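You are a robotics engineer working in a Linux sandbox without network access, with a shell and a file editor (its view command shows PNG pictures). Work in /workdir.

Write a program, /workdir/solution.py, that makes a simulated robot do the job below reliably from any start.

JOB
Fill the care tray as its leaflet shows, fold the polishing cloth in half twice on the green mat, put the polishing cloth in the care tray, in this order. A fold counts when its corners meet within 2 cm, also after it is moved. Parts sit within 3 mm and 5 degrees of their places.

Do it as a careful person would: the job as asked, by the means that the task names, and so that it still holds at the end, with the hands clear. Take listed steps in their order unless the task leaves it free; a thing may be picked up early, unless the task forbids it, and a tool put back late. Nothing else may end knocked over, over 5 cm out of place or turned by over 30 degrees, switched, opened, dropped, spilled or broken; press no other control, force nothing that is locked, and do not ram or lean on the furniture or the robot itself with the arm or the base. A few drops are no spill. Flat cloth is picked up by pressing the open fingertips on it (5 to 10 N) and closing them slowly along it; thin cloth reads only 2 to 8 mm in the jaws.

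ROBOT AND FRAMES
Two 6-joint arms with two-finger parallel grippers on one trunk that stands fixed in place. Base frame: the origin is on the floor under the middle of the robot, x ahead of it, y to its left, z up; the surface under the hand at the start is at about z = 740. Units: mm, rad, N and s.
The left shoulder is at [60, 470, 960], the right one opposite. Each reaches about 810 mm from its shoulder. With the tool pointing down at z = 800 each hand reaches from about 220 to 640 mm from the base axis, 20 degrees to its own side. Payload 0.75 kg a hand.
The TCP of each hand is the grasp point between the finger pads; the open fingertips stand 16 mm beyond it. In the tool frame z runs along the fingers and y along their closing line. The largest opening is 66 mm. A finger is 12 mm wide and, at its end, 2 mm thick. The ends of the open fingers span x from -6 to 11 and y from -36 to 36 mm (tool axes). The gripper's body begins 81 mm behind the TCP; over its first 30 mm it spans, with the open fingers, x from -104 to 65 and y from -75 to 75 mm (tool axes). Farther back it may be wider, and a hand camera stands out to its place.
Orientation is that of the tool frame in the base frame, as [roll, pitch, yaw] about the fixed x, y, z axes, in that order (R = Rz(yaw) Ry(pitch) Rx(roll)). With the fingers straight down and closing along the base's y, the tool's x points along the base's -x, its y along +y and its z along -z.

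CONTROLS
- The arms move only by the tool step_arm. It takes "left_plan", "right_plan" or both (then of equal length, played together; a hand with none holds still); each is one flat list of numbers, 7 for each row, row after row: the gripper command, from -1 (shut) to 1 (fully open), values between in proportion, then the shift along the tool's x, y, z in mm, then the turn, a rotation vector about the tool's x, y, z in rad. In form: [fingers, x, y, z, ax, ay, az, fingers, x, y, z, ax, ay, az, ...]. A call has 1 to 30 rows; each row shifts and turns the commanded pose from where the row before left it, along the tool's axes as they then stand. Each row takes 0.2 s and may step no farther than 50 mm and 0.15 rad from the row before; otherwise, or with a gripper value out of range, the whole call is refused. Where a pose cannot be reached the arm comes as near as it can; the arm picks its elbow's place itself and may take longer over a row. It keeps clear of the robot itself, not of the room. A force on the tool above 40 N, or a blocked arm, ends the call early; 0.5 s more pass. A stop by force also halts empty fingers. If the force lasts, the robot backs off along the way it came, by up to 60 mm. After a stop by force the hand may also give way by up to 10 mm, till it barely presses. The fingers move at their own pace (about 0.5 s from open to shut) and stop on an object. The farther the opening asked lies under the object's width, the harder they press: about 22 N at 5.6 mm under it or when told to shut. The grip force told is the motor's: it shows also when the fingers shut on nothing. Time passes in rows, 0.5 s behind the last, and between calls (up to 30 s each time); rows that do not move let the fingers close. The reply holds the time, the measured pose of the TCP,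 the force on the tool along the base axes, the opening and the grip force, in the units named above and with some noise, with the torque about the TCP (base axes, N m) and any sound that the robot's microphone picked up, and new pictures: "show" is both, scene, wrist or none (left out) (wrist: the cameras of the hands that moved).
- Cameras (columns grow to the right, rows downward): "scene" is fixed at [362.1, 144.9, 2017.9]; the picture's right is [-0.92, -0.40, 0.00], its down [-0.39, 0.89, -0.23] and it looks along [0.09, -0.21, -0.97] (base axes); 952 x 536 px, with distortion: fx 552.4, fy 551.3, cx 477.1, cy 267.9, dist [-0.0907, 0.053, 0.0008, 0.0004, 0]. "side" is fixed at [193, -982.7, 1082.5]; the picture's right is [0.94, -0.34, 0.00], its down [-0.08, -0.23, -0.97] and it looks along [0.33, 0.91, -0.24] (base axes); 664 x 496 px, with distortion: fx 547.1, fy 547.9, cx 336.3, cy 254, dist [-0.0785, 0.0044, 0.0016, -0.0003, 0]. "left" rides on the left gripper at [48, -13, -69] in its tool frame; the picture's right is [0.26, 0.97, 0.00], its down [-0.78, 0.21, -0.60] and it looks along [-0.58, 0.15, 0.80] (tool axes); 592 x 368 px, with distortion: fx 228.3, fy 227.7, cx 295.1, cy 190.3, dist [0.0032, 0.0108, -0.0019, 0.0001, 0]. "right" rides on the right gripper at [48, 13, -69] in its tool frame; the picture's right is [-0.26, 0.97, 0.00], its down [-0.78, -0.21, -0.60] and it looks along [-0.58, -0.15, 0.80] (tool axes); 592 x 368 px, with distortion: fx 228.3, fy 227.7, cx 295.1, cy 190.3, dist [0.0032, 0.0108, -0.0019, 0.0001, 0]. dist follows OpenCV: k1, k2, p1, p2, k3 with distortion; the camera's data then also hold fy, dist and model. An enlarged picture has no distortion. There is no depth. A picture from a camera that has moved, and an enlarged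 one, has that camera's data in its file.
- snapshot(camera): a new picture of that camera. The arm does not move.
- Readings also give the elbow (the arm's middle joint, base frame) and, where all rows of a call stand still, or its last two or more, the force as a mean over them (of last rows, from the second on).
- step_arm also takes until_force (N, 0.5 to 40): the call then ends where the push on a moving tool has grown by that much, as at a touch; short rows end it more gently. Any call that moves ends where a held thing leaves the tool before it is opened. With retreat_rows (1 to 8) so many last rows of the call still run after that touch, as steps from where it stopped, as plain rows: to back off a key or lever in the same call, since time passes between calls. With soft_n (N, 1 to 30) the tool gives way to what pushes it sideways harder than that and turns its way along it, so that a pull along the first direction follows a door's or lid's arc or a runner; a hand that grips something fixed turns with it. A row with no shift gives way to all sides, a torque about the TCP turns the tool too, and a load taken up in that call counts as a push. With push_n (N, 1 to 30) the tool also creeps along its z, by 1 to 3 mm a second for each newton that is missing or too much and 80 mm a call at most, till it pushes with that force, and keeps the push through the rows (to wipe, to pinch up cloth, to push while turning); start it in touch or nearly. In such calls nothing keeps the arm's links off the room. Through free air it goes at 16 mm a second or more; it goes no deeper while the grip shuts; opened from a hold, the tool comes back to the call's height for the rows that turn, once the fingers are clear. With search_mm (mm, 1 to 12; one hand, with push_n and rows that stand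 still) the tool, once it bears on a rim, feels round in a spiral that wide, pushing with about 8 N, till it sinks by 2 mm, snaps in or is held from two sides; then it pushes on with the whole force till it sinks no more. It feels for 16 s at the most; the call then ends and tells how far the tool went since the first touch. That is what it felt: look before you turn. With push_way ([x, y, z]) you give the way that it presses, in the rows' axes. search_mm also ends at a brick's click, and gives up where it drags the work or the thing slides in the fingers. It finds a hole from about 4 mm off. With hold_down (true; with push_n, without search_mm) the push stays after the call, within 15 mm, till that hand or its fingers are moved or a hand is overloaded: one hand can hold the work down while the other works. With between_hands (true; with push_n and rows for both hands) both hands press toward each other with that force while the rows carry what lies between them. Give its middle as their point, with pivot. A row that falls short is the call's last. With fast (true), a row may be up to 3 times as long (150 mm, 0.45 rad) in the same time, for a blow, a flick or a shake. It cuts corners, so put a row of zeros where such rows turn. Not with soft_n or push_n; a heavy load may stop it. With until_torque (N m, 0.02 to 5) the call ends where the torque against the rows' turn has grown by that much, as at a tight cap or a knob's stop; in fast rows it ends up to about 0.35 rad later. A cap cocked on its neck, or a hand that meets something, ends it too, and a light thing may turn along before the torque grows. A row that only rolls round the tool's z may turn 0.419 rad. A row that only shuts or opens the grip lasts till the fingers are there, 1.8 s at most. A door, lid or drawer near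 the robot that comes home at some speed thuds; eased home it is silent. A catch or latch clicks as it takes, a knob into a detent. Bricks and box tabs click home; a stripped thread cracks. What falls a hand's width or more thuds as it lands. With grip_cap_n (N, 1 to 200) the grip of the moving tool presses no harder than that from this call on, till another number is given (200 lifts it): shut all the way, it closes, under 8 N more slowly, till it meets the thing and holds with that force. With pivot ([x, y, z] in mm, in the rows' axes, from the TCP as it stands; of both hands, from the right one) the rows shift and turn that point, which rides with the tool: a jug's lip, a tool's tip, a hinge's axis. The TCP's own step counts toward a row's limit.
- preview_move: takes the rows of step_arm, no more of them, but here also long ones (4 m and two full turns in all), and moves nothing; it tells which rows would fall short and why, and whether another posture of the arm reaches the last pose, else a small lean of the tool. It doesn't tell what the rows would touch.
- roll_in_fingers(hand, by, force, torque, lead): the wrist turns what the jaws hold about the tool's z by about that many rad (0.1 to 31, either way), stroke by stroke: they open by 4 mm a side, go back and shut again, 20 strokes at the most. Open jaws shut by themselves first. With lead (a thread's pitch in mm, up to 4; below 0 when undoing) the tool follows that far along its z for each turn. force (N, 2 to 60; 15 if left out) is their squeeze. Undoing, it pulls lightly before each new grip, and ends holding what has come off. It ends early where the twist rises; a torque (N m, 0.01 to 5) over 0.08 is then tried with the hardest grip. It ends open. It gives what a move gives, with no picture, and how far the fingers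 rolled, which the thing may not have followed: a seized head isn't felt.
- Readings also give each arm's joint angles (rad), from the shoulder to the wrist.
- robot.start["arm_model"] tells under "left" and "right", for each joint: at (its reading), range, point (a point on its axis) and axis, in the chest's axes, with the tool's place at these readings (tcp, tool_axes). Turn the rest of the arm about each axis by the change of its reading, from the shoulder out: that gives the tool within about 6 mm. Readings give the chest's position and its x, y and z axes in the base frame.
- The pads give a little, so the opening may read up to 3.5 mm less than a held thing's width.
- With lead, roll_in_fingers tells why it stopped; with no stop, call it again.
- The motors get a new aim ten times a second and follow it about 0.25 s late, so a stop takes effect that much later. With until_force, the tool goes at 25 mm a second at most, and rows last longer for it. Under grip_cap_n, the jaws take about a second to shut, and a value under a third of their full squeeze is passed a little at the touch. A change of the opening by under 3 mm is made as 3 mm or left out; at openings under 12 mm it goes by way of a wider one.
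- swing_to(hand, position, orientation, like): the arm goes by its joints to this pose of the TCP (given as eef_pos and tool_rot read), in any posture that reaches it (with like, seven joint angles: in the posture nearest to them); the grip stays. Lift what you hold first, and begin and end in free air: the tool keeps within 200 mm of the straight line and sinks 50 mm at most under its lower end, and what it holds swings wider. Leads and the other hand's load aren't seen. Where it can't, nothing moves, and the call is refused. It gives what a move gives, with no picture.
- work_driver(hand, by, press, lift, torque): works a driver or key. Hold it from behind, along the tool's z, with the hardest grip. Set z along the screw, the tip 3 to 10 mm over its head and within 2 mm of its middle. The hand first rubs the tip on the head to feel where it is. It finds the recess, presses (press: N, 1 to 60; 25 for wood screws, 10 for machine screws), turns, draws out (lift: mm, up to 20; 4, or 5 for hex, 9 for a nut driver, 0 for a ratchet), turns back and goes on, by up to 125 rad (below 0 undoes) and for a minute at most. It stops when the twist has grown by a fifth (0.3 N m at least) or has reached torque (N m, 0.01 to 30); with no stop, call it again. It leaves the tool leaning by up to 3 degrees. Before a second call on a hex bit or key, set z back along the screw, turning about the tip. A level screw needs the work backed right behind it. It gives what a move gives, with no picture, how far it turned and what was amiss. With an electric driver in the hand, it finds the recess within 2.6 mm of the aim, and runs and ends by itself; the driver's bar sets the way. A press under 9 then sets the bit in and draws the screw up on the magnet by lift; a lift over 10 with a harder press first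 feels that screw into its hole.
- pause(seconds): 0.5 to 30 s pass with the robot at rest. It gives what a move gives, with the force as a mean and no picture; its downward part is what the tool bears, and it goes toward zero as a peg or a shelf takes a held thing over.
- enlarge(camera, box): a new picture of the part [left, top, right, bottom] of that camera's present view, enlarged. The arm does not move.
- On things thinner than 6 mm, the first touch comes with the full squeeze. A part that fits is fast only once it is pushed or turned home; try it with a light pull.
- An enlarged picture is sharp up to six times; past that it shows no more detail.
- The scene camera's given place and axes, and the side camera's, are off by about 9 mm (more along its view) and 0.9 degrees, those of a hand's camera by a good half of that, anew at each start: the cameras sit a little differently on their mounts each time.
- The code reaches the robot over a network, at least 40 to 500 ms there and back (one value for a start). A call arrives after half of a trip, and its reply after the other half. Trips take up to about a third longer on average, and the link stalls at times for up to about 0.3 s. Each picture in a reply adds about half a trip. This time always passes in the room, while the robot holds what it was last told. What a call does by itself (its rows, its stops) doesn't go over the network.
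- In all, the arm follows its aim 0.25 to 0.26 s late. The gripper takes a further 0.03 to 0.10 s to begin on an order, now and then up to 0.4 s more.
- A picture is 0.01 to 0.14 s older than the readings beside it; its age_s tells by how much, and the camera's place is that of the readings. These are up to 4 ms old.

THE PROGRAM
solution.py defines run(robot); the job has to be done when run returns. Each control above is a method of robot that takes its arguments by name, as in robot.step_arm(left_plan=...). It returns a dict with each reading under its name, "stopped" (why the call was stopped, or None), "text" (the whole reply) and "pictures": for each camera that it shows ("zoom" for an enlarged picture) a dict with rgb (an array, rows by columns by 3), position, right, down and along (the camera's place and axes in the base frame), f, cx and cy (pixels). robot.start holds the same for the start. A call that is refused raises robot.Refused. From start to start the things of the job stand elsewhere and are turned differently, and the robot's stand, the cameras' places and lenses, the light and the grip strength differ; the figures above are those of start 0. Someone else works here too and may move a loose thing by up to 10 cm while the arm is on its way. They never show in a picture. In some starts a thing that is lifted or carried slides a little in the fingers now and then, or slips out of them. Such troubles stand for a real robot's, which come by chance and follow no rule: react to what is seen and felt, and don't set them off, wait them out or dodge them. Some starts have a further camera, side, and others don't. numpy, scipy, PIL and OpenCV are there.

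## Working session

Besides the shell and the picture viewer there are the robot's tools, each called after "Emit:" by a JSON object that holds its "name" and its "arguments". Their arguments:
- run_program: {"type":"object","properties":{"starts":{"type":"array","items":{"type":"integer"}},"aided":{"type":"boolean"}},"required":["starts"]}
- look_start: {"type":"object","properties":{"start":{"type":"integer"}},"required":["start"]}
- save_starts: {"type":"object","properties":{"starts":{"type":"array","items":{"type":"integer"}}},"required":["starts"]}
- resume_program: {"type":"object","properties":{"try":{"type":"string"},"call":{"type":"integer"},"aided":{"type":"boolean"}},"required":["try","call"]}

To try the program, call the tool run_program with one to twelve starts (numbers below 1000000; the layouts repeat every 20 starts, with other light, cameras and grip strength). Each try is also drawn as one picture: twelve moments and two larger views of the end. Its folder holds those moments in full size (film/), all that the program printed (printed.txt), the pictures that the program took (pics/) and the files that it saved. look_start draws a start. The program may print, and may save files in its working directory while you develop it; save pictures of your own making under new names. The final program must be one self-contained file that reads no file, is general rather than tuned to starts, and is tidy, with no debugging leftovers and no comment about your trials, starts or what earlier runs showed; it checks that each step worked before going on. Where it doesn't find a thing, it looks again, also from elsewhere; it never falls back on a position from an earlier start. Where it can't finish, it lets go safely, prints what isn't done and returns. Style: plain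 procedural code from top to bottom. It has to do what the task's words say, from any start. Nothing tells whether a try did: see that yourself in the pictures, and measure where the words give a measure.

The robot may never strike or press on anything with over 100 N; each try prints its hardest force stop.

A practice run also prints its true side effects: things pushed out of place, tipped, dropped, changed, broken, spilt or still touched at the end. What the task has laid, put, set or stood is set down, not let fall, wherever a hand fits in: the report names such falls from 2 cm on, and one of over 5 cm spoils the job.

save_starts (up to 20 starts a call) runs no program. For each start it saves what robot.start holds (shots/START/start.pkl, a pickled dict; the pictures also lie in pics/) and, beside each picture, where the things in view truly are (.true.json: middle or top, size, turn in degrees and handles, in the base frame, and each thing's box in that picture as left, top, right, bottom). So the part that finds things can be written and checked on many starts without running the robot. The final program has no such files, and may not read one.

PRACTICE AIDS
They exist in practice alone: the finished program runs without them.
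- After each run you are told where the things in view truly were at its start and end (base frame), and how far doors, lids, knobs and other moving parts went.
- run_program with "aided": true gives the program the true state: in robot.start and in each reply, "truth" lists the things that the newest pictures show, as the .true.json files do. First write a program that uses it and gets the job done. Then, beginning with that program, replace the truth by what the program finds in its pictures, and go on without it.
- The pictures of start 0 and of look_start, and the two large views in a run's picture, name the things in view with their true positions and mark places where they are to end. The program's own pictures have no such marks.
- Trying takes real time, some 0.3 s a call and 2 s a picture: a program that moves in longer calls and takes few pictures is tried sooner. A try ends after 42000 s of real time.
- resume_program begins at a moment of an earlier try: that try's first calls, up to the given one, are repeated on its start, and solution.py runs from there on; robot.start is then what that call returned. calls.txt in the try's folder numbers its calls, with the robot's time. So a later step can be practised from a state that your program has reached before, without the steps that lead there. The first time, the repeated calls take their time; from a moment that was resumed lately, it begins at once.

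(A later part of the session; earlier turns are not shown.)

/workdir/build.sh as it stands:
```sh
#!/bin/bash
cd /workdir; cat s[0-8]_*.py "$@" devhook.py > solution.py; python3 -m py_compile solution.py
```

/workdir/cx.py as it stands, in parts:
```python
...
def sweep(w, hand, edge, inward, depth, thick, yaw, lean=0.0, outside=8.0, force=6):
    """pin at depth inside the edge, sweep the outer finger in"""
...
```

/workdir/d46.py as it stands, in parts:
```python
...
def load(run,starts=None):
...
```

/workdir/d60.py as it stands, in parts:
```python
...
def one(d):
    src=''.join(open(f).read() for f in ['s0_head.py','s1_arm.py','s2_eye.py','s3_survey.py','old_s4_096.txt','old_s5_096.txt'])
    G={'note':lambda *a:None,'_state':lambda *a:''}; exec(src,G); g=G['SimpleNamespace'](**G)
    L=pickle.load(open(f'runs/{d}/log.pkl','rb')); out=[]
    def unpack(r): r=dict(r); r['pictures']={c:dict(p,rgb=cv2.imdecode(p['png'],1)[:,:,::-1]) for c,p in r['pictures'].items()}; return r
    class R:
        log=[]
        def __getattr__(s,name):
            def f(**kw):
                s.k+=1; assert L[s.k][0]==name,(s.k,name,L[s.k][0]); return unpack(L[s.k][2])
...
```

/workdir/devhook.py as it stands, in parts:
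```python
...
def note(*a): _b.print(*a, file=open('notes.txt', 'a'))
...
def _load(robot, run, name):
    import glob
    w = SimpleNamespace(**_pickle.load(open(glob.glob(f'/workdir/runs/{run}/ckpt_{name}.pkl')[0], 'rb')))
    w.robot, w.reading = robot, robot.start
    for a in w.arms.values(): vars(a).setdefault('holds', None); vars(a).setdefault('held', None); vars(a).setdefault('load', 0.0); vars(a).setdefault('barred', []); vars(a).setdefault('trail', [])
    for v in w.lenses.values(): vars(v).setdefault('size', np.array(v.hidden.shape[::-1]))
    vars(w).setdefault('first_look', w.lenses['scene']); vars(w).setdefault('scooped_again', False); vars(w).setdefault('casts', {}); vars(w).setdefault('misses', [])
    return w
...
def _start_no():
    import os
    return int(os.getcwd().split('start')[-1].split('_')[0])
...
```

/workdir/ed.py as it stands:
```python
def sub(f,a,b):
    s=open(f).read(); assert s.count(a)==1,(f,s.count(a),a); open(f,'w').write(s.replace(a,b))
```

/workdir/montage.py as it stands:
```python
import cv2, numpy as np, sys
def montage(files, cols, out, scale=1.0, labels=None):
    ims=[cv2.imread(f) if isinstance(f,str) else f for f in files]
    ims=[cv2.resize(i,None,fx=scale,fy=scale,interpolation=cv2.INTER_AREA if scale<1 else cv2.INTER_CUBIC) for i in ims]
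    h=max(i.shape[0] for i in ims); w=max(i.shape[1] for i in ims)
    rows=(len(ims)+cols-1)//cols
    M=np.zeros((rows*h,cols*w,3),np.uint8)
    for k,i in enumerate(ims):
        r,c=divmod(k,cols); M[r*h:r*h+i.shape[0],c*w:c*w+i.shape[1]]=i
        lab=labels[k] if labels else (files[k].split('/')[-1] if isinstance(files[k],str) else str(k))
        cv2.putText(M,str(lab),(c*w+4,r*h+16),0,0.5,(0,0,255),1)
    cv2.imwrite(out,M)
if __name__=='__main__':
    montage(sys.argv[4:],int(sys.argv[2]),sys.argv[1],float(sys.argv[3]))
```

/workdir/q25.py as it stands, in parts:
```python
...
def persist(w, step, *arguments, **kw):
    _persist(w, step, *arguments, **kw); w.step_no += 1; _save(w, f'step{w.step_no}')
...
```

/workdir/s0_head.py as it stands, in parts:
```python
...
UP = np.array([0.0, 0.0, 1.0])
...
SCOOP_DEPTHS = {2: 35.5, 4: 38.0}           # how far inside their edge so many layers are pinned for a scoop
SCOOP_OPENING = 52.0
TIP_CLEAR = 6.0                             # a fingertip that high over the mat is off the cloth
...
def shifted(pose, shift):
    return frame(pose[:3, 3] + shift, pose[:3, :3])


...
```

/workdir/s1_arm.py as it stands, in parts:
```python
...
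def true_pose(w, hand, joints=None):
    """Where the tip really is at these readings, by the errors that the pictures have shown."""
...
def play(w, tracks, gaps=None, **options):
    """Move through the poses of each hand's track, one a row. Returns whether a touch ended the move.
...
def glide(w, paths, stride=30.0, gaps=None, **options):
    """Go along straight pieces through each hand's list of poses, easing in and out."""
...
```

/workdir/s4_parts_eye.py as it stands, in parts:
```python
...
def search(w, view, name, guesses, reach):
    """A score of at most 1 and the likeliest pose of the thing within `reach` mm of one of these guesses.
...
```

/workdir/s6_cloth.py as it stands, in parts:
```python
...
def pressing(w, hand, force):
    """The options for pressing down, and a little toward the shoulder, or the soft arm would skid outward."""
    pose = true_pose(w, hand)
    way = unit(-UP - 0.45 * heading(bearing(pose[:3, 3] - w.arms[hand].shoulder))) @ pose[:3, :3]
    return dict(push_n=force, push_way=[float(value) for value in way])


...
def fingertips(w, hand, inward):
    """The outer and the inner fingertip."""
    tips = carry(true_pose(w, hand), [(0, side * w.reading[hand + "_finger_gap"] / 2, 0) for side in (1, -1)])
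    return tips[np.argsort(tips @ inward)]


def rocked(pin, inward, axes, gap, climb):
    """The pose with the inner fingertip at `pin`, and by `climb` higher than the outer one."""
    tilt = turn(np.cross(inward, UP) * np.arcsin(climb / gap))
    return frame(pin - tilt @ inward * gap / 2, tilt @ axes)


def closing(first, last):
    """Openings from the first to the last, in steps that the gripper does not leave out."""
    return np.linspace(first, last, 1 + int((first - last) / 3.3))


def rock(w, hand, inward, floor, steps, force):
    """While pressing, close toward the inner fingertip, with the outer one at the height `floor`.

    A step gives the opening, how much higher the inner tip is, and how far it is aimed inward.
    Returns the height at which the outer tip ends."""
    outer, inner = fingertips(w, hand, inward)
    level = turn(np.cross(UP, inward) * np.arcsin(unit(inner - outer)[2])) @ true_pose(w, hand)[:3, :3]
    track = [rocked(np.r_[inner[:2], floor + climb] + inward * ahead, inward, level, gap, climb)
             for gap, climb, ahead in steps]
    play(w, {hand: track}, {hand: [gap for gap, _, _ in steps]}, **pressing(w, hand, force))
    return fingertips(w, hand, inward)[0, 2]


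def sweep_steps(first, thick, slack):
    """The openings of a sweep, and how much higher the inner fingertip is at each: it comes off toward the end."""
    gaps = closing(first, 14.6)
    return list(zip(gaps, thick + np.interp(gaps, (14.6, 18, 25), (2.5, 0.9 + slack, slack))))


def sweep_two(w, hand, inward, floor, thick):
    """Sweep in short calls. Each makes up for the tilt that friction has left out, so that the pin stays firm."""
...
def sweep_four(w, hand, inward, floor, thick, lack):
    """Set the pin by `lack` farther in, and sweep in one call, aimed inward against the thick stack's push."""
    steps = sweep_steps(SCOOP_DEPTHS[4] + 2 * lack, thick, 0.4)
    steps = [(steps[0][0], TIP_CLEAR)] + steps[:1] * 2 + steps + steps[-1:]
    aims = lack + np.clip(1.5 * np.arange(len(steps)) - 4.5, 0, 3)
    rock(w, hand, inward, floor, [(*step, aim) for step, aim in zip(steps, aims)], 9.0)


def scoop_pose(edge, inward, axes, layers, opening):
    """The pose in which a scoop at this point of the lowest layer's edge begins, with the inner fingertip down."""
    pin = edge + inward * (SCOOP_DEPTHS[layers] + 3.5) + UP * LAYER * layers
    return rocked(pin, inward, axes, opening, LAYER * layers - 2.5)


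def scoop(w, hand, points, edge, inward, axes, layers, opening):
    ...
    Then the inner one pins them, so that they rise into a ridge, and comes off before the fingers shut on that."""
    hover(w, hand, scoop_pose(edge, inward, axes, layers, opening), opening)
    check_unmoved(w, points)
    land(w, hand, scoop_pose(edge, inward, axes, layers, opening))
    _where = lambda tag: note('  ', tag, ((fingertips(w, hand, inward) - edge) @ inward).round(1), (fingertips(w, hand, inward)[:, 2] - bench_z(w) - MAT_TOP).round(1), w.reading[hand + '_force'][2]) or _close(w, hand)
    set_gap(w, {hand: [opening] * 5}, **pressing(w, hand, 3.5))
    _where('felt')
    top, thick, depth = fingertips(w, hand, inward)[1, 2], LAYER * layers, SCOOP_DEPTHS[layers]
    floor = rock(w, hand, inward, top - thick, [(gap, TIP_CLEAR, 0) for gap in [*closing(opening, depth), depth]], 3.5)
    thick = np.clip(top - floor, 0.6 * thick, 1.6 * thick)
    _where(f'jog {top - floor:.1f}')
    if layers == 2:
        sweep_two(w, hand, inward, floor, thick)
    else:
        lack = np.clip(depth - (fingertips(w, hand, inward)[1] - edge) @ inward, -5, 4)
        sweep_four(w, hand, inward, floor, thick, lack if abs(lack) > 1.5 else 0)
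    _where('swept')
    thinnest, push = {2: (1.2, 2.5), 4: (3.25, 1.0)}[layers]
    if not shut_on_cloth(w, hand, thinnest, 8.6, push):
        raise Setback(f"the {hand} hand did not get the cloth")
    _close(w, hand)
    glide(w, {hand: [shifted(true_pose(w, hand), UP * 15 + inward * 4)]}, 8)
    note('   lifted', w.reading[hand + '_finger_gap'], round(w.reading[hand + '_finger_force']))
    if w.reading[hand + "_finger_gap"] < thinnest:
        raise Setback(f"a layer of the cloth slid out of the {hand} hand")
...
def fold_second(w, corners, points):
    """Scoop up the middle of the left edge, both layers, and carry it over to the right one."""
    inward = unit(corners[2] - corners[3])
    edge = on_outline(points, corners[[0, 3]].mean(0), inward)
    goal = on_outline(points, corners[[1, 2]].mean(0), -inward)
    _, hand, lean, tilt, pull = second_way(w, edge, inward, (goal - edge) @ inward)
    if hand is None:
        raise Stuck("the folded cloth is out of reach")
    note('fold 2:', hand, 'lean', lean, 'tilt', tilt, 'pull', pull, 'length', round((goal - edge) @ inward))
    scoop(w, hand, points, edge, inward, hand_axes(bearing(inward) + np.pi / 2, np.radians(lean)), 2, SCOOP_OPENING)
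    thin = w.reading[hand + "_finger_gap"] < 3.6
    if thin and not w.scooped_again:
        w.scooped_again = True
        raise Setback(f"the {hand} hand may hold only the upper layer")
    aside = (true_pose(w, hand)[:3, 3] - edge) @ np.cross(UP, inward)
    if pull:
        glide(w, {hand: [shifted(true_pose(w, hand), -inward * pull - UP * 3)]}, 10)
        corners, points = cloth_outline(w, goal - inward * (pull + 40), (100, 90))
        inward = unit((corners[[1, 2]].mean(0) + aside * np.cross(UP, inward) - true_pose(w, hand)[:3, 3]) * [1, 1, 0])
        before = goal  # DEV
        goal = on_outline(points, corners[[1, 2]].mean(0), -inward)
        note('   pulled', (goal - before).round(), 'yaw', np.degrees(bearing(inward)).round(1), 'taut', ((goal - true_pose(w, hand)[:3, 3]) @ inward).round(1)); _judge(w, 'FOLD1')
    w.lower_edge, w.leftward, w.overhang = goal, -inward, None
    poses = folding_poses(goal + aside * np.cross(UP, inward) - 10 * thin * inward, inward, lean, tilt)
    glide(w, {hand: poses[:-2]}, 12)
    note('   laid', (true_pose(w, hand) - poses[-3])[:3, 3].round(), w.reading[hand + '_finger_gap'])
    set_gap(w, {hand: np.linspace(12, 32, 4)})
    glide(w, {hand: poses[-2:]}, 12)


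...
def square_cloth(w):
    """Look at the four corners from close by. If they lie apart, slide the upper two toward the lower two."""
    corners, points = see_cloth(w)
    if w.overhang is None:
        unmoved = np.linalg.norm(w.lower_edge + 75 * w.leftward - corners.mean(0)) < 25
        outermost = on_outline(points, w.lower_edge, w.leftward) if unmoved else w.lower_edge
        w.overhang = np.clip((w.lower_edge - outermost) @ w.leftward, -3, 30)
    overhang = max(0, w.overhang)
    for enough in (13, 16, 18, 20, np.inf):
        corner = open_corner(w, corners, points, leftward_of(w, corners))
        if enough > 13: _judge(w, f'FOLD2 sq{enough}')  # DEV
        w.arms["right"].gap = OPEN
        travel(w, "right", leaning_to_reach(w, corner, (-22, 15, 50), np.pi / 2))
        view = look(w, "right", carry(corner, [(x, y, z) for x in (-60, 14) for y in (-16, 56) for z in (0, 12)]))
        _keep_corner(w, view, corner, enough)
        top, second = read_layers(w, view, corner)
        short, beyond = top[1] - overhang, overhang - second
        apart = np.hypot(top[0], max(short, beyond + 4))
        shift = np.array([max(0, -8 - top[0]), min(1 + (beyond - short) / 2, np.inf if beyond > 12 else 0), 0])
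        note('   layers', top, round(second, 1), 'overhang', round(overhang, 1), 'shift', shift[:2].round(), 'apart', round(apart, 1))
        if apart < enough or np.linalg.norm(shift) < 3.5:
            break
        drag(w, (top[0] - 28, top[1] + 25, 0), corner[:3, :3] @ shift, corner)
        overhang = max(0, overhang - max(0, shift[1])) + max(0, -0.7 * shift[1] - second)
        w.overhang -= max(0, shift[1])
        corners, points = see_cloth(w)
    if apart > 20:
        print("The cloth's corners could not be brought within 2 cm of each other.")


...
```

```bash
cd /workdir && cat > d100.py <<'E'
import glob,re,sys,numpy as np
rows=[]
for d in sorted(sum([glob.glob(f'runs/{r}_start*') for r in sys.argv[1:]],[])):
    try: t=open(d+'/notes.txt').read()
    except: continue
    b=t.split('fold 2:')
    if len(b)<2: continue
    b=b[-1]
    m=re.search(r'FOLD2 worst (\d+) from FR: NR (\[.*?\]) NL (\[.*?\]) FL (\[.*?\])',b)
    if not m: continue
    g=lambda p:(re.search(p,b) or [0,''])[1]
    sw=[float(x) for x in re.findall(r'-?\d+\.?\d*',g(r'swept(.*)'))]
    rows.append((b.split('\n')[0][:28],f"{d[5:8]}_{d[-3:]}{b.splitlines()[0]} sw {sw[1]:.0f} l {g(r'lifted (\S+)')} laid {g(r'laid (\[.*?\])')} F1 {g(r'FOLD1 gaps (\d+ \d+)')} F2 {m[1]} NL {m[3]} FL {m[4]} bay {g(r'BAY worst (\d+)')}"))
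for _,r in sorted(rows): print(r)
E
python3 d100.py 096 098 104 108 113 114 115 116 | sed 's/  */ /g'
```

```text
096_408 left lean 0 tilt 0 pull 30 length 288 sw 34 l 4.8 laid [0. 1. 1.] F1 2 4 F2 17 NL [-5, 9, 10] FL [-3, 3, 6] bay 11
104_468 left lean 0 tilt 0 pull 30 length 288 sw 37 l 8.5 laid [-0. 1. 1.] F1 6 7 F2 30 NL [-8, 21, 6] FL [-8, 4, 5] bay 9
096_403 left lean 0 tilt 0 pull 60 length 289 sw 35 l 5.3 laid [2. 2. 1.] F1 2 2 F2 15 NL [-5, 8, 9] FL [-4, 4, 3] bay 9
096_410 left lean 0 tilt 0 pull 60 length 287 sw 38 l 3.0 laid [-1. 3. -1.] F1 9 7 F2 26 NL [-14, 15, 7] FL [-7, -1, 7] bay 22
098_414 left lean 0 tilt 0 pull 60 length 288 sw 30 l 2.7 laid [ 3. 3. -4.] F1 12 13 F2 42 NL [2, 28, 7] FL [-5, 4, 10] bay 25
098_430 left lean 0 tilt 0 pull 60 length 288 sw 32 l 4.8 laid [-0. 1. 0.] F1 2 4 F2 14 NL [-6, 8, 6] FL [-6, 5, 4] bay 9
104_463 left lean 0 tilt 0 pull 60 length 287 sw 30 l 3.8 laid [ 3. 4. -2.] F1 13 6 F2 21 NL [-9, 11, 6] FL [-3, -1, 7] bay 11
104_470 left lean 0 tilt 0 pull 60 length 288 sw 30 l 2.8 laid [-0. 1. -1.] F1 31 11 F2 36 NL [-14, 25, 4] FL [-18, 5, 4] bay 17
104_474 left lean 0 tilt 0 pull 60 length 288 sw 32 l 5.1 laid [ 2. 1. -1.] F1 2 2 F2 15 NL [-6, 7, 8] FL [-4, 2, 4] bay 9
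108_503 left lean 0 tilt 0 pull 60 length 290 sw 34 l 2.9 laid [ 1. 4. -2.] F1 5 7 F2 37 NL [-12, 26, 12] FL [-3, 9, 10] bay 13
113_503 left lean 0 tilt 0 pull 60 length 289 sw 33 l 4.3 laid [ 2. 4. -3.] F1 4 3 F2 20 NL [-12, 12, 7] FL [-8, 5, 5] bay 
116_514 left lean 0 tilt 0 pull 60 length 287 sw 31 l 4.9 laid [-0. 3. -2.] F1 2 3 F2 16 NL [-7, 10, 9] FL [-6, 6, 4] bay 11
116_523 left lean 0 tilt 0 pull 60 length 288 sw 32 l 4.8 laid [ 2. 2. -2.] F1 2 2 F2 17 NL [-4, 10, 11] FL [-2, 6, 5] bay 8
098_413 left lean 0 tilt 12 pull 90 length 288 sw 30 l 2.6 laid [ 1. -0. -4.] F1 20 16 F2 32 NL [-20, 15, 4] FL [-11, -2, 6] bay 27
104_473 left lean 0 tilt 12 pull 90 length 288 sw 31 l 5.0 laid [-0. -1. 0.] F1 2 2 F2 12 NL [-6, 4, 8] FL [-6, -2, 4] bay 7
108_509 left lean 0 tilt 12 pull 90 length 287 sw 30 l 5.4 laid [2. 1. 0.] F1 2 2 F2 14 NL [-1, 6, 10] FL [0, 1, 5] bay 12
116_513 left lean 0 tilt 12 pull 90 length 288 sw 32 l 4.6 laid [ 1. -1. -2.] F1 2 4 F2 15 NL [-8, 3, 8] FL [-6, -2, 4] bay 10
114_507 left lean 0 tilt 18 pull 0 length 289 sw 31 l 4.5 laid [-1. -1. 0.] F1 F2 17 NL [-14, -3, 7] FL [-11, -8, 3] bay 
115_507 left lean 0 tilt 18 pull 0 length 289 sw 36 l 4.7 laid [-0. 0. -2.] F1 F2 17 NL [-10, 5, 10] FL [-9, -1, 4] bay 8
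096_405 left lean 0 tilt 18 pull 30 length 288 sw 38 l 6.2 laid [ 1. 2. -0.] F1 6 3 F2 11 NL [0, 6, 8] FL [0, 1, 4] bay 14
098_425 left lean 0 tilt 18 pull 30 length 288 sw 31 l 6.2 laid [ 2. -1. 1.] F1 3 2 F2 9 NL [2, 5, 5] FL [1, 0, 2] bay 13
108_505 left lean 0 tilt 18 pull 30 length 288 sw 29 l 5.0 laid [3. 0. 1.] F1 2 2 F2 10 NL [-4, 7, 6] FL [-3, 2, 4] bay 12
096_401 left lean 0 tilt 18 pull 90 length 288 sw 30 l 5.0 laid [ 1. 2. -1.] F1 2 2 F2 14 NL [-4, 7, 9] FL [-4, 2, 6] bay 9
098_421 left lean 0 tilt 18 pull 90 length 288 sw 28 l 7.0 laid [ 2. 1. -0.] F1 2 2 F2 17 NL [2, 12, 8] FL [2, 9, 4] bay 16
104_461 left lean 0 tilt 18 pull 90 length 268 sw 31 l 2.7 laid [ 2. 1. -2.] F1 8 8 F2 19 NL [-12, 4, 10] FL [-4, -12, 10] bay 15
116_521 left lean 0 tilt 18 pull 90 length 288 sw 34 l 4.6 laid [ 0. 1. -1.] F1 5 3 F2 13 NL [-1, 8, 6] FL [-4, -3, 3] bay 14
104_464 left lean 0 tilt 24 pull 30 length 289 sw 34 l 5.0 laid [-1. 0. 1.] F1 3 3 F2 13 NL [-6, 2, 9] FL [-5, -5, 3] bay 7
108_501 left lean 0 tilt 24 pull 90 length 288 sw 30 l 5.0 laid [0. 2. 1.] F1 1 2 F2 10 NL [-3, 4, 6] FL [-3, -2, 4] bay 9
108_507 left lean 0 tilt 6 pull 30 length 288 sw 30 l 5.0 laid [1. 2. 1.] F1 3 2 F2 12 NL [-6, 6, 7] FL [-3, 1, 3] bay 10
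116_527 left lean 0 tilt 6 pull 30 length 288 sw 33 l 4.8 laid [ 1. 1. -0.] F1 6 3 F2 13 NL [-4, 7, 7] FL [-7, -1, 4] bay 14
098_415 left lean 0 tilt 6 pull 60 length 287 sw 29 l 5.3 laid [0. 2. 1.] F1 2 2 F2 13 NL [-3, 9, 8] FL [-4, 5, 3] bay 9
116_515 left lean 0 tilt 6 pull 60 length 288 sw 37 l 4.8 laid [ 2. 1. -1.] F1 2 2 F2 17 NL [-4, 10, 10] FL [-4, 5, 4] bay 9
096_402 left lean 0 tilt 6 pull 90 length 289 sw 29 l 4.8 laid [ 2. 1. -2.] F1 2 2 F2 14 NL [-1, 10, 8] FL [0, 7, 5] bay 12
096_404 left lean 0 tilt 6 pull 90 length 289 sw 32 l 7.1 laid [-0. 1. -1.] F1 3 3 F2 14 NL [-6, 7, 7] FL [-7, 3, 5] bay 11
096_406 left lean 0 tilt 6 pull 90 length 289 sw 34 l 3.0 laid [-2. 1. 1.] F1 14 5 F2 28 NL [-21, 9, 12] FL [-15, -10, 7] bay 20
096_409 left lean 0 tilt 6 pull 90 length 289 sw 37 l 6.3 laid [ 1. 1. -0.] F1 2 2 F2 16 NL [-7, 6, 11] FL [-6, 2, 6] bay 13
098_412 left lean 0 tilt 6 pull 90 length 288 sw 31 l 4.8 laid [0. 4. 1.] F1 6 4 F2 13 NL [-4, 8, 5] FL [-6, -3, 2] bay 10
098_416 left lean 0 tilt 6 pull 90 length 289 sw 32 l 6.1 laid [2. 0. 0.] F1 2 2 F2 16 NL [-3, 10, 9] FL [-1, 5, 4] bay 12
098_417 left lean 0 tilt 6 pull 90 length 288 sw 30 l 4.8 laid [-0. 1. -0.] F1 3 2 F2 14 NL [-6, 8, 7] FL [-3, 4, 4] bay 7
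098_418 left lean 0 tilt 6 pull 90 length 287 sw 30 l 4.4 laid [ 0. -0. 1.] F1 2 4 F2 14 NL [-7, 5, 9] FL [-5, -1, 5] bay 12
098_419 left lean 0 tilt 6 pull 90 length 289 sw 31 l 5.1 laid [0. 0. 1.] F1 2 2 F2 12 NL [-3, 7, 7] FL [-3, 2, 3] bay 12
104_462 left lean 0 tilt 6 pull 90 length 289 sw 32 l 5.0 laid [ 1. 1. -0.] F1 2 3 F2 16 NL [-4, 9, 8] FL [-2, 5, 5] bay 10
104_466 left lean 0 tilt 6 pull 90 length 289 sw 27 l 4.4 laid [ 0. 1. -0.] F1 3 2 F2 14 NL [-2, 9, 8] FL [1, 5, 5] bay 11
104_469 left lean 0 tilt 6 pull 90 length 288 sw 27 l 6.2 laid [-1. 1. -1.] F1 1 4 F2 15 NL [-8, 4, 8] FL [-7, -1, 4] bay 11
116_512 left lean 0 tilt 6 pull 90 length 288 sw 35 l 4.5 laid [ 2. 2. -2.] F1 2 3 F2 14 NL [-8, 5, 7] FL [-6, 0, 3] bay 8
116_516 left lean 0 tilt 6 pull 90 length 289 sw 39 l 4.8 laid [ 1. 0. -0.] F1 29 2 F2 24 NL [-2, 16, 15] FL [-5, 1, 3] bay 16
116_517 left lean 0 tilt 6 pull 90 length 288 sw 36 l 6.7 laid [-0. 1. -1.] F1 3 2 F2 15 NL [-5, 9, 8] FL [-5, 5, 6] bay 9
116_518 left lean 0 tilt 6 pull 90 length 288 sw 31 l 5.4 laid [ 1. 1. -0.] F1 30 2 F2 23 NL [-1, 15, 15] FL [-6, 0, 3] bay 14
116_519 left lean 0 tilt 6 pull 90 length 287 sw 36 l 4.5 laid [ 1. -1. 0.] F1 3 2 F2 14 NL [-6, 6, 11] FL [-6, 0, 4] bay 11
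096_400 right lean 24 tilt 0 pull 0 length 288 sw 40 l 3.1 laid [ 0. -2. 0.] F1 F2 24 NL [1, 18, 8] FL [1, 4, 6] bay 14
098_420 right lean 24 tilt 0 pull 0 length 289 sw 30 l 4.2 laid [-1. -2. 0.] F1 F2 16 NL [-3, 10, 10] FL [0, 5, 7] bay 14
116_520 right lean 24 tilt 0 pull 0 length 289 sw 32 l 5.1 laid [ 2. 1. -2.] F1 F2 23 NL [6, 20, 7] FL [6, 16, 4] bay 190
```

```bash
cd /workdir && sed -n '/fold 2:/,$p' runs/116_start516/notes.txt | cut -c1-150 | head -30; sed -n 285,316p runs/116_start516/calls.txt | cut -c1-150; echo; sed -n 318,338p runs/116_start518/calls.txt | cut -c1-120; cat q24.py; cat d97.py
```

```text
fold 2: left lean 0 tilt 6 pull 90 length 289
   outside 0
   land left [-0.5 -1.3]
   felt [-10.7  40.6] [3.  2.3] 12.3
   jog 1.1 [-2.1 34.2] [1.2 6.7] 12.8
   step 32 [-127.4  -96.1] [1.1] 0.9
   step 29 [-124.3  -96.1] [0.8] 0.9
   step 25 [-120.7  -95.9] [0.8] 0.9
   step 22 [-117.1  -96.1] [1.2] 1.3
   step 18 [-113.4  -95.5] [1.8] 1.8
   step 15 [-109.1  -94.5] [3.7] 3.6
   swept [24.9 39.4] [1.3 5. ] 12.2
   closed 15.0 0
   weak 6.5 5.1
   shut 4.8 24
   lifted 4.8 24
   cloth [[-169, 81], [-170, -50], [-28, -51], [-26, 80]] area 191
   pulled [-10.  83.   0.] yaw -90.3 taut 261.4
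FOLD1 gaps 29 2 [9, -28, 0] [-1, -1, -2] top 759.0
   laid [ 1.  0. -0.] 4.8
   cloth [[-169, 92], [-171, -49], [-28, -50], [-26, 93]] area 210
FOLD2 worst 24 from FR: NR [-1, -1, -2] NL [-2, 16, 15] FL [-5, 1, 3] top 761.0
checkpoint step11 after call 313
   cloth [[-169, 92], [-171, -49], [-28, -50], [-26, 93]] area 210
   corner [[-2, 17], [-1, 0], [0, 1], [-5, 2]]
   layers [ 0.25 21.3 ] 0 overhang 0 shift [  0. -10.] apart 21.3
   drawn [ -0. -10.] [-4.5 -8.7 -0.6] z 5.2
   cloth [[-167, 93], [-179, -44], [-40, -62], [-24, 82]] area 214
FOLD2 sq16 worst 19 from FR: NR [0, -1, -2] NL [-9, 2, 15] FL [-12, -11, 3] top 763.0
   corner [[-9, 14], [0, 11], [0, 12], [-12, 1]]
285 609.8 s step_arm
286 610.0 s snapshot
287 610.4 s enlarge
288 610.8 s snapshot
289 611.2 s enlarge
290 616.3 s step_arm
291 616.5 s enlarge
292 618.4 s step_arm
293 620.3 s step_arm
294 622.0 s step_arm
295 624.9 s step_arm
296 627.3 s step_arm
297 629.9 s step_arm
298 632.5 s step_arm
299 635.2 s step_arm
300 637.8 s step_arm
301 640.5 s step_arm
302 643.1 s step_arm
303 650.6 s step_arm
304 651.9 s step_arm
305 653.4 s step_arm
306 656.6 s step_arm
307 656.8 s enlarge
308 663.1 s step_arm
309 665.7 s step_arm
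310 667.8 s step_arm
311 672.2 s step_arm
312 672.4 s snapshot
313 672.8 s enlarge
314 673.2 s snapshot
315 673.6 s enlarge
316 679.2 s step_arm

318 608.9 s step_arm
319 610.9 s step_arm
320 612.9 s step_arm
321 614.8 s step_arm
322 616.8 s step_arm
323 618.8 s step_arm
324 620.7 s step_arm
325 627.1 s step_arm
326 629.1 s step_arm
327 630.5 s step_arm
328 633.5 s step_arm
329 633.5 s enlarge
330 639.7 s step_arm
331 641.6 s step_arm
332 643.6 s step_arm
333 647.9 s step_arm
334 647.9 s snapshot
335 648.1 s enlarge
336 648.3 s snapshot
337 648.4 s enlarge
338 653.8 s step_arm
def _shots(w, hand):
    look(w, hand, carry(true_pose(w, hand), [(x, y, z) for x in (-40, 40) for y in (-50, 50) for z in (0, 15)])); _judge(w, 'FOLD1', True)
def shut_on_cloth(w, hand, thinnest, thickest, force, old=shut_on_cloth):
    if thinnest > 3: return old(w, hand, thinnest, thickest, force)
    arm = w.arms[hand]
    set_gap(w, {hand: [0] * 5}, **pressing(w, hand, force))
    note('   weak', w.reading[hand + "_finger_gap"], w.reading[hand + "_finger_force"])
    _shots(w, hand)
    arm.load, arm.trail = w.reading[hand + "_finger_gap"], [true_pose(w, hand)]
    return True
def scoop(w, hand, *a, old=scoop):
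    old(w, hand, *a); _shots(w, hand)
def run(robot):
    w = _hybrid(robot, f'098_start{_start_no()}', 'step10')
    persist(w, change_cloth, fold_second, "folded once", "folded twice")
import sys,pickle,cv2,numpy as np
from montage import montage
ims=[];lab=[]
for a in sys.argv[2:]:
    d,k0,k1=a.split(':'); L=pickle.load(open(f"runs/{d.replace('_','_start')}/log.pkl",'rb'))
    for k in range(int(k0),min(int(k1)+1,len(L))):
        if L[k][0]!='enlarge': continue
        for c,p in L[k][2]['pictures'].items():
            im=cv2.imdecode(p['png'],1); s=min(480/im.shape[1],300/im.shape[0]); ims.append(cv2.resize(im,None,fx=s,fy=s,interpolation=cv2.INTER_AREA)); lab.append(f"{d[-3:]} {k} {L[k][1]['camera']}")
montage(ims,int(sys.argv[1]),'v/a.png',labels=lab); print(len(ims))
```

```bash
cd /workdir && python3 d97.py 3 116_516:305:327 116_518:329:345
```

```text
10
```

View /workdir/v/a.png

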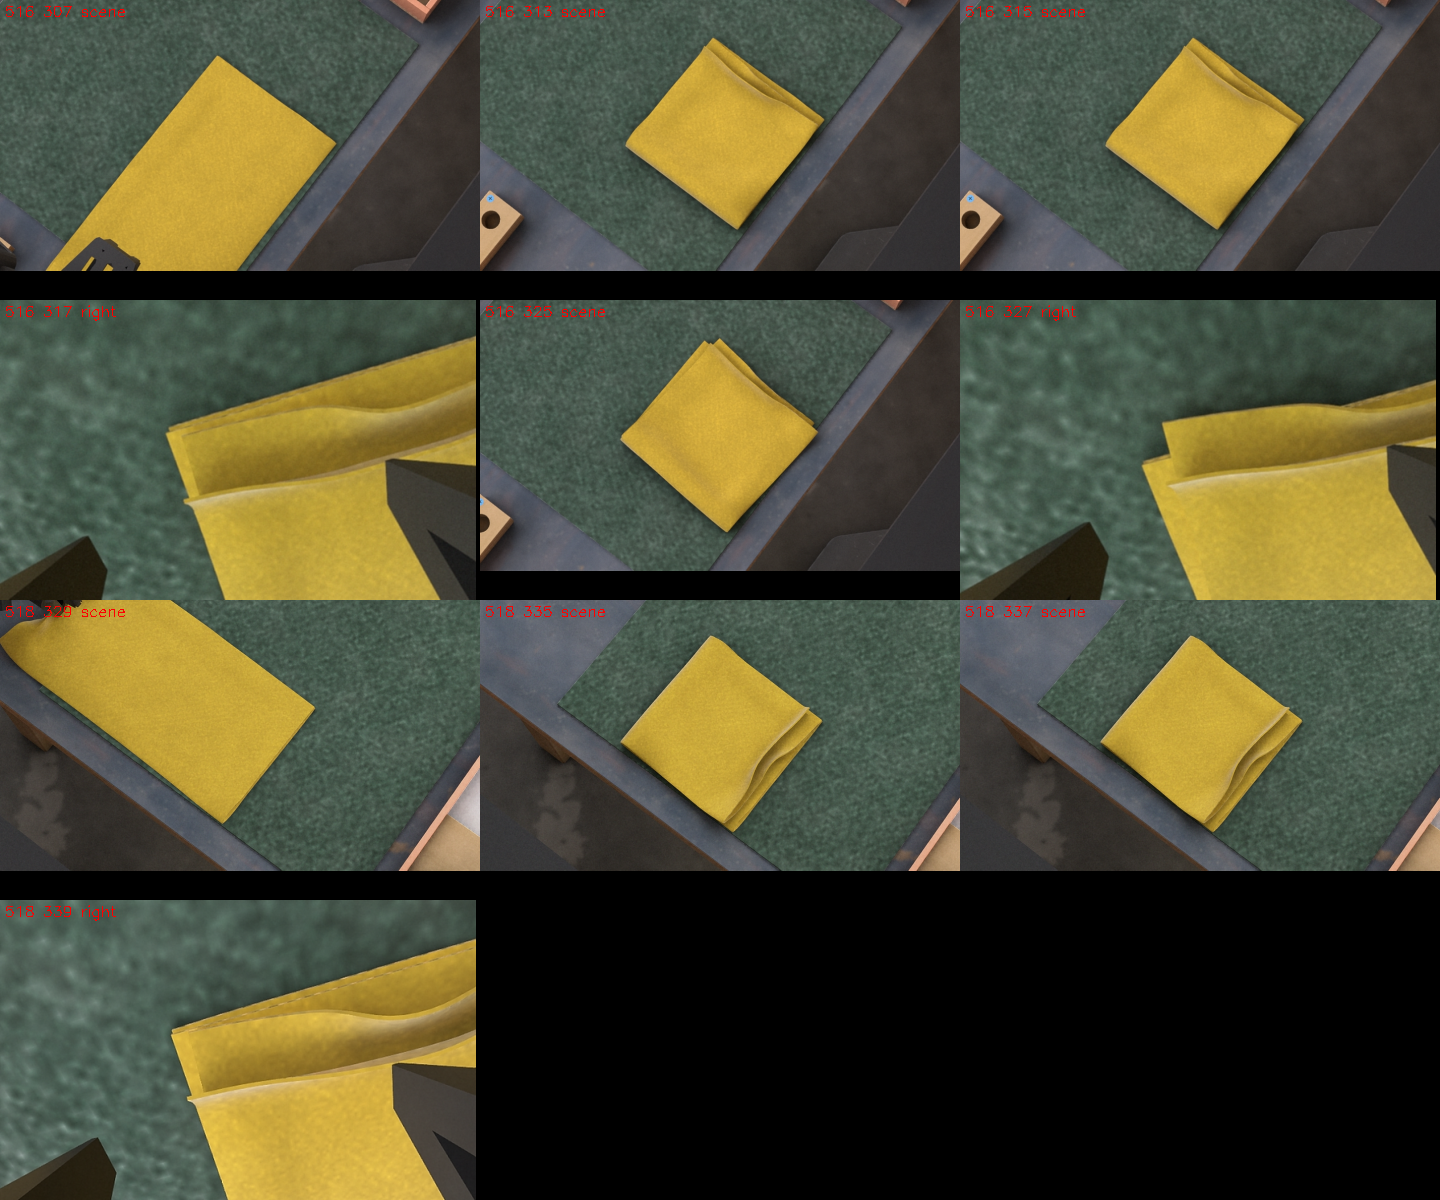

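```bash
cd /workdir && cat > d101.py <<'E'
import sys,pickle,glob,re,numpy as np
np.set_printoptions(precision=0,suppress=True,linewidth=170)
from scipy.spatial.transform import Rotation
for d in sorted(sum([glob.glob(f'runs/{r}_start*') for r in sys.argv[1:]],[])):
    t=open(d+'/notes.txt').read()
    if 'pulled' not in t: continue
    L=pickle.load(open(d+'/log.pkl','rb'))
    last=None
    for k,(n,kw,r) in enumerate(L):
        if 'left_eef_pos' in r: last=r
        if n=='enlarge' and kw['camera']=='scene' and 2<last['left_finger_gap']<9 and last['left_eef_pos'][2]<790 and last['right_finger_gap']>12:
            c=[x for x in r.get('truth',[]) if x['name']=='polishing cloth']
            if c:
                C=np.array(c[0]['own_corners'],float); p=np.array(last['left_eef_pos'])
                print(d[5:],k,'pull',re.findall(r'pull (\d+) len',t)[-1],'tcp z',p[2],'NL',C[0]-[p[0],p[1],742],'FL',C[3]-[p[0],p[1],742],c[0]['top_z'])
E
python3 d101.py 116 108
```

```text
108_start501 369 pull 90 tcp z 760.4 NL [57. 22. -1.] FL [58. 22.  0.] 763.0
108_start503 336 pull 60 tcp z 769.7 NL [45. 22.  4.] FL [42. 26.  5.] 772.0
108_start505 301 pull 30 tcp z 761.9 NL [55. 24. -1.] FL [55. 24.  1.] 761.0
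108_start507 307 pull 30 tcp z 757.6 NL [60. 23. -1.] FL [62. 23.  1.] 764.0
108_start509 304 pull 90 tcp z 768.7 NL [52. 16. -1.] FL [52. 17.  1.] 766.0
116_start512 384 pull 90 tcp z 757.1 NL [55. 19. -1.] FL [56. 21.  0.] 757.0
116_start513 384 pull 90 tcp z 753.0 NL [61. 27. -1.] FL [62. 28.  0.] 757.0
116_start514 313 pull 60 tcp z 757.5 NL [61. 22. -1.] FL [61. 22.  1.] 758.0
116_start515 334 pull 60 tcp z 757.5 NL [58. 22. -1.] FL [59. 22.  1.] 759.0
116_start516 307 pull 90 tcp z 759.0 NL [66. -3. -1.] FL [58. 25. -1.] 759.0
116_start517 305 pull 90 tcp z 756.1 NL [64. 22. -1.] FL [61. 23.  0.] 758.0
116_start518 329 pull 90 tcp z 761.3 NL [69. -5. -1.] FL [62. 24. -1.] 759.0
116_start519 310 pull 90 tcp z 755.7 NL [60. 22. -1.] FL [60. 23.  2.] 757.0
116_start521 306 pull 90 tcp z 757.6 NL [60. 23. -1.] FL [56. 24.  1.] 760.0
116_start523 321 pull 60 tcp z 761.7 NL [53. 20. -1.] FL [55. 18.  0.] 762.0
116_start527 308 pull 30 tcp z 757.9 NL [61. 21. -1.] FL [56. 23.  2.] 761.0
```

```bash
cd /workdir && python3 - <<'E'
import glob,re,numpy as np
for d in sorted(glob.glob('runs/116_*')):
    b=open(d+'/notes.txt').read().split('fold 2:')[-1].split('lifted')[0]
    num=lambda s:[float(x) for x in re.findall(r'-?\d+\.?\d*',s)]
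    j=num(re.search('jog(.*)',b)[1]); s=num(re.search('swept(.*)',b)[1])
    st=[num(x) for x in re.findall('step(.*)',b)]
    off=s[1]-st[-1][2]
    print(d[-3:],'jog',j[2],'pin',[round(x[2]+off,1) for x in st],'tilt err',[round(x[3]-x[4],1) for x in st],'stops',b.count('!!'))
E
```

```text
512 jog 34.5 pin [34.4, 34.0, 34.9, 35.0, 34.6, 34.7] tilt err [0.1, -0.2, 0.0, -0.1, -0.2, 0.0] stops 0
513 jog 37.0 pin [36.7, 36.6, 36.1, 36.1, 34.9, 32.2] tilt err [0.0, 0.0, -0.2, -0.2, -0.1, -0.5] stops 0
514 jog 31.7 pin [33.4, 33.2, 33.4, 34.2, 31.9, 30.6] tilt err [0.0, 0.0, 0.1, -0.2, -0.1, -0.2] stops 1
515 jog 37.9 pin [36.8, 37.1, 36.1, 35.2, 36.0, 36.9] tilt err [0.0, 0.0, 0.0, -0.2, 0.0, -0.2] stops 0
516 jog 34.2 pin [37.8, 37.8, 38.0, 37.8, 38.4, 39.4] tilt err [0.2, -0.1, -0.1, -0.1, 0.0, 0.1] stops 0
517 jog 40.7 pin [39.6, 38.2, 38.0, 37.9, 37.9, 35.5] tilt err [0.0, -0.1, -0.1, -0.2, -0.3, 0.0] stops 0
518 jog 32.2 pin [34.3, 34.4, 34.3, 34.5, 34.0, 31.2] tilt err [0.0, -0.1, -0.1, -0.2, -0.2, 0.0] stops 0
519 jog 35.5 pin [35.3, 35.4, 35.9, 39.0, 38.8, 35.8] tilt err [0.0, -0.1, -0.1, 0.2, 0.0, -0.6] stops 0
520 jog 36.0 pin [34.5, 33.7, 33.6, 33.8, 33.8, 31.8] tilt err [0.0, 0.0, -0.1, -0.1, -0.1, -0.1] stops 0
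521 jog 33.5 pin [36.4, 35.7, 35.9, 36.7, 36.5, 33.6] tilt err [0.2, 0.0, 0.0, -0.2, -0.2, -0.4] stops 0
523 jog 35.0 pin [35.6, 35.0, 35.4, 38.8, 36.3, 32.3] tilt err [0.1, -0.2, -0.1, 0.3, -0.2, -0.3] stops 0
527 jog 33.3 pin [34.2, 34.3, 34.4, 36.3, 35.0, 33.0] tilt err [0.0, 0.0, -0.1, 0.0, -0.6, -0.4] stops 1
```

```bash
cd /workdir && cat > d102.py <<'E'
import sys,pickle,glob,re,numpy as np
np.set_printoptions(precision=0,suppress=True,linewidth=170)
for d in sorted(sum([glob.glob(f'runs/{r}_start*') for r in sys.argv[1:]],[])):
    t=open(d+'/notes.txt').read()
    if 'drawn' not in t or 'step11' not in t or 'step12' not in t: continue
    k0,k1=[int(re.search(f'checkpoint step{s} after call (\d+)',t)[1]) for s in (11,12)]
    L=pickle.load(open(d+'/log.pkl','rb'))
    Cs=[]
    for k in range(k0,k1+3):
        n,kw,r=L[k]
        c=[x for x in r.get('truth',[]) if x['name']=='polishing cloth']
        if c and r['pictures']: Cs.append(np.array(c[0]['own_corners'],float))
    O=[np.array(eval(x)) for x in re.findall(r'cloth (\[\[.*\]\])',t.split('checkpoint step11')[1].split('carry: lean')[0])]
    print(d[5:],'moved y NL,NR,FR,FL',(Cs[-1]-Cs[0])[:,1],'outline near/far',(O[-1]-O[0])[[1,2],1],'left',(O[-1]-O[0])[[0,3],1],'shifts',re.findall(r'shift \[(.*?)\]',t))
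E
python3 d102.py 116 108 104 098 2>/dev/null | sed 's/  */ /g'
```

```text
098_start413 moved y NL,NR,FR,FL [-36. -21. -30. -32.] outline near/far [-25 -16] left [-29 -33] shifts [' 12. -22.', ' 1. -11.', ' 0. -9.']
098_start414 moved y NL,NR,FR,FL [-30. -1. -10. -23.] outline near/far [-3 -5] left [-12 -15] shifts [' 0. -25.', ' 0. -7.']
098_start421 moved y NL,NR,FR,FL [-19. -5. -7. -17.] outline near/far [-3 -6] left [-6 -8] shifts [' 0. -12.', '0 0']
104_start461 moved y NL,NR,FR,FL [-27. -12. -20. -24.] outline near/far [ -7 -24] left [-14 -16] shifts [' 3. -7.', ' 0. -7.', ' 1. -6.']
104_start462 moved y NL,NR,FR,FL [-13. -3. -6. -12.] outline near/far [ 0 -3] left [-4 -5] shifts [' 0. -9.', ' 1. -0.']
104_start463 moved y NL,NR,FR,FL [-14. 0. -8. -7.] outline near/far [-2 0] left [-1 -3] shifts [' 1. -11.', ' 3. -2.']
104_start468 moved y NL,NR,FR,FL [-31. -6. -13. -25.] outline near/far [ -3 -15] left [ -7 -19] shifts [' 0. -16.', ' 7. -5.', ' 2. -4.']
104_start470 moved y NL,NR,FR,FL [-25. -3. -9. -20.] outline near/far [-7 0] left [-18 -16] shifts [' 7. -24.', ' 0. -6.']
108_start503 moved y NL,NR,FR,FL [-32. -5. -20. -28.] outline near/far [ -5 -10] left [-13 -19] shifts [' 2. -28.', ' 0. -7.']
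116_start514 moved y NL,NR,FR,FL [-9. 0. 0. -8.] outline near/far [-1 0] left [-4 -1] shifts [' 0. -5.', '1. 0.']
116_start515 moved y NL,NR,FR,FL [-16. -5. -7. -14.] outline near/far [-1 -6] left [ -2 -10] shifts [' 0. -11.', ' 1. -1.']
116_start516 moved y NL,NR,FR,FL [-15. -1. -1. -13.] outline near/far [ 5 -12] left [ 1 -11] shifts [' 0. -10.', ' 0. -0.']
116_start518 moved y NL,NR,FR,FL [-12. -5. -5. -7.] outline near/far [ 0 -5] left [ -1 -10] shifts [' 0. -9.', '0. 0.']
116_start520 moved y NL,NR,FR,FL [-37. -13. -26. -35.] outline near/far [ -1 -21] left [ -8 -23] shifts [' 0. -18.', ' 0. -8.', ' 0. -2.']
```

```bash
cd /workdir && cat > /tmp/e.py <<'E'
import re
from ed import sub
f='s6_cloth.py'; s=open(f).read()
a=s.index('def sweep_steps('); b=s.index('def scoop_pose(')
s=s[:a]+'''def sweep(w, hand, inward, floor, layers, thick, lack):
    """Set the pin down by `lack` farther in, and close toward it. Toward the end it comes off the cloth.

    Each step is a call of its own, and makes up for the tilt that friction has left out, so that the pin stays firm."""
    gaps, slack = closing(SCOOP_DEPTHS[layers] + 2 * lack, 14.6), SCOOP_SLACK[layers]
    steps = list(zip(gaps, thick + np.interp(gaps, (14.6, 18, 25), (2.5, 0.9 + slack, slack))))
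    rock(w, hand, inward, floor, [(gaps[0], TIP_CLEAR)] + steps[:1] * 3, 9.0, lack)
    for last, step in zip(steps, steps[1:]):
        rock(w, hand, inward, floor, [last, step, step], 9.0)
        note('   step', round(step[0]), (fingertips(w, hand, inward) @ inward).round(1), np.diff(fingertips(w, hand, inward)[:, 2]).round(1), round(step[1], 1), (fingertips(w, hand, inward)[0, 2] - floor).round(1), w.reading[hand + '_force'])


'''+s[b:]
open(f,'w').write(s)
sub(f,'''def rock(w, hand, inward, floor, steps, force):
    """While pressing, close toward the inner fingertip, with the outer one at the height `floor`.

    A step gives the opening, how much higher the inner tip is, and how far it is aimed inward.
    Returns the height at which the outer tip ends."""''','''def rock(w, hand, inward, floor, steps, force, ahead=0.0):
    """While pressing, close toward the inner fingertip, set `ahead` by so much, with the outer one at height `floor`.

    A step gives the opening and how much higher the inner tip is. Returns the height at which the outer tip ends."""''')
sub(f,'''    track = [rocked(np.r_[inner[:2], floor + climb] + inward * ahead, inward, level, gap, climb)
             for gap, climb, ahead in steps]
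    play(w, {hand: track}, {hand: [gap for gap, _, _ in steps]}, **pressing(w, hand, force))''','''    track = [rocked(np.r_[inner[:2], floor + climb] + inward * ahead, inward, level, gap, climb) for gap, climb in steps]
    play(w, {hand: track}, {hand: [gap for gap, _ in steps]}, **pressing(w, hand, force))''')
sub(f,"[(gap, TIP_CLEAR, 0) for gap in","[(gap, TIP_CLEAR) for gap in")
sub(f,'''    if layers == 2:
        sweep_two(w, hand, inward, floor, thick)
    else:
        lack = np.clip(depth - (fingertips(w, hand, inward)[1] - edge) @ inward, -5, 4)
        sweep_four(w, hand, inward, floor, thick, lack if abs(lack) > 1.5 else 0)
''','''    lack = np.clip(depth - (fingertips(w, hand, inward)[1] - edge) @ inward, -5, 4)
    sweep(w, hand, inward, floor, layers, thick, lack if layers == 4 and abs(lack) > 1.5 else 0)
''')
sub(f,'''        glide(w, {hand: [shifted(true_pose(w, hand), -inward * pull - UP * 3)]}, 10)
''','''        raised = shifted(true_pose(w, hand), UP * 22)
        glide(w, {hand: [raised, shifted(raised, -inward * pull)]}, 10)
''')
sub(f,"        w.overhang -= max(0, shift[1])\n","        w.overhang -= max(0.15 * shift[1], shift[1])\n")
sub('s0_head.py','SCOOP_OPENING = 52.0','SCOOP_SLACK = {2: -0.2, 4: 0.25}            # and how high the pin is held over their felt thickness\nSCOOP_OPENING = 52.0')
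E
PYTHONPATH=. python3 /tmp/e.py && grep -h "cloth \[\[" runs/11[3-6]_*/notes.txt runs/10[48]_*/notes.txt | python3 -c "
import sys,re,numpy as np
R=[]
for l in sys.stdin:
    c=np.array(eval(re.search(r'\[\[.*\]\]',l)[0]),float); a=int(l.split()[-1])
    if a<300:
        wd=np.linalg.norm(c[[0,2]]-c[[1,3]],axis=1).mean(); dp=np.linalg.norm(c[[0,2]]-c[[3,1]],axis=1).mean()
        R.append((a,round(max(wd,dp)),round(min(wd,dp)),'bay' if c[:,1].mean()<-230 else 'mat'))
for k in ('bay','mat'):
    r=sorted(x for x in R if x[3]==k); print(k,len(r),r[:3],r[-6:]); print(sorted(r,key=lambda x:x[1])[-6:])
"
cat > q30.py <<'E'


STATES = {520: ('116', 'step12'), 509: ('109', 'step9'), 507: ('109', 'step9'), 516: ('116', 'step10'), 518: ('116', 'step10')}
def run(robot):
    n = _start_no(); w = _load(robot, f'{STATES[n][0]}_start{n}', STATES[n][1]); w.robot.start.setdefault('truth', [])
    if STATES[n][1] != 'step12':
        persist(w, change_cloth, fold_second, "folded once", "folded twice")
        persist(w, square_cloth)
    persist(w, change_cloth, stow_cloth, "folded twice", "in the tray")
E
./build.sh q30.py
```

```text
bay 28 [(201, 141, 137, 'bay'), (201, 141, 139, 'bay'), (203, 139, 139, 'bay')] [(207, 142, 140, 'bay'), (207, 143, 137, 'bay'), (208, 141, 140, 'bay'), (208, 141, 140, 'bay'), (208, 143, 141, 'bay'), (242, 151, 150, 'bay')]
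[(206, 142, 140, 'bay'), (207, 142, 140, 'bay'), (205, 143, 139, 'bay'), (207, 143, 137, 'bay'), (208, 143, 141, 'bay'), (242, 151, 150, 'bay')]
mat 130 [(178, 140, 125, 'mat'), (178, 143, 123, 'mat'), (183, 142, 127, 'mat')] [(215, 150, 135, 'mat'), (216, 144, 143, 'mat'), (221, 148, 141, 'mat'), (221, 148, 141, 'mat'), (223, 154, 139, 'mat'), (223, 154, 139, 'mat')]
[(215, 146, 143, 'mat'), (221, 148, 141, 'mat'), (221, 148, 141, 'mat'), (215, 150, 135, 'mat'), (223, 154, 139, 'mat'), (223, 154, 139, 'mat')]
```

Emit:
{"name": "resume_program", "arguments": {"try": "109_start509", "call": 84, "aided": true}}

```text
start 509: the program ran to its end; ended at 303 s after 59 calls; force stops 0; side effects: none; picture: runs/117_start509/film.png
truly, at the start (base frame, mm): polish tin middle [462.0, 392.0, 758.0], turned 62.0 degrees; oil bottle middle [323.0, 239.0, 784.0], turned -144.0 degrees; wax brush middle [681.0, 169.0, 781.0], turned -97.0 degrees; beech touch up pen middle [500.0, 220.0, 792.0], turned -90.0 degrees; white touch up pen middle [500.0, 300.0, 792.0], turned -90.0 degrees; beech filler stick middle [340.0, 292.0, 770.0], turned 137.0 degrees; white filler stick middle [430.0, 268.0, 770.0], turned -160.0 degrees; polishing cloth middle [475.0, -32.0, 744.0], its own corners [[315.0, 85.0, 743.0], [351.0, -191.0, 743.0], [633.0, -140.0, 743.0], [602.0, 114.0, 743.0]], 94% lying open; green mat top [470.0, -15.0, 742.0], turned -90.0 degrees; care tray top [526.0, -320.0, 744.0], turned -90.0 degrees; small drawer box middle [570.0, 580.0, 762.0], turned -90.0 degrees; care tray middle [470.0, -320.0, 755.0], turned -90.0 degrees
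truly, at the end (base frame, mm): polish tin middle [462.0, 392.0, 758.0], turned 62.0 degrees; oil bottle middle [323.0, 239.0, 784.0], turned -144.0 degrees; wax brush middle [681.0, 169.0, 781.0], turned -97.0 degrees; beech touch up pen middle [500.0, 220.0, 792.0], turned -90.0 degrees; white touch up pen middle [500.0, 300.0, 792.0], turned -90.0 degrees; beech filler stick middle [340.0, 292.0, 770.0], turned 137.0 degrees; white filler stick middle [430.0, 268.0, 770.0], turned -160.0 degrees; polishing cloth middle [526.0, -335.0, 748.0], its own corners [[593.0, -398.0, 751.0], [582.0, -407.0, 745.0], [587.0, -410.0, 747.0], [590.0, -405.0, 749.0]], 26% lying open; green mat top [470.0, -15.0, 742.0], turned -90.0 degrees; care tray top [526.0, -320.0, 744.0], turned -90.0 degrees; riser side middle [365.0, -630.0, 780.0], turned 90.0 degrees; riser divider middle [435.0, -630.0, 780.0], turned 90.0 degrees; riser side middle [505.0, -630.0, 780.0], turned 90.0 degrees; care tray middle [470.0, -320.0, 755.0], turned -90.0 degrees; small drawer box middle [570.0, 580.0, 762.0], turned -90.0 degrees
cpu 4.3
```

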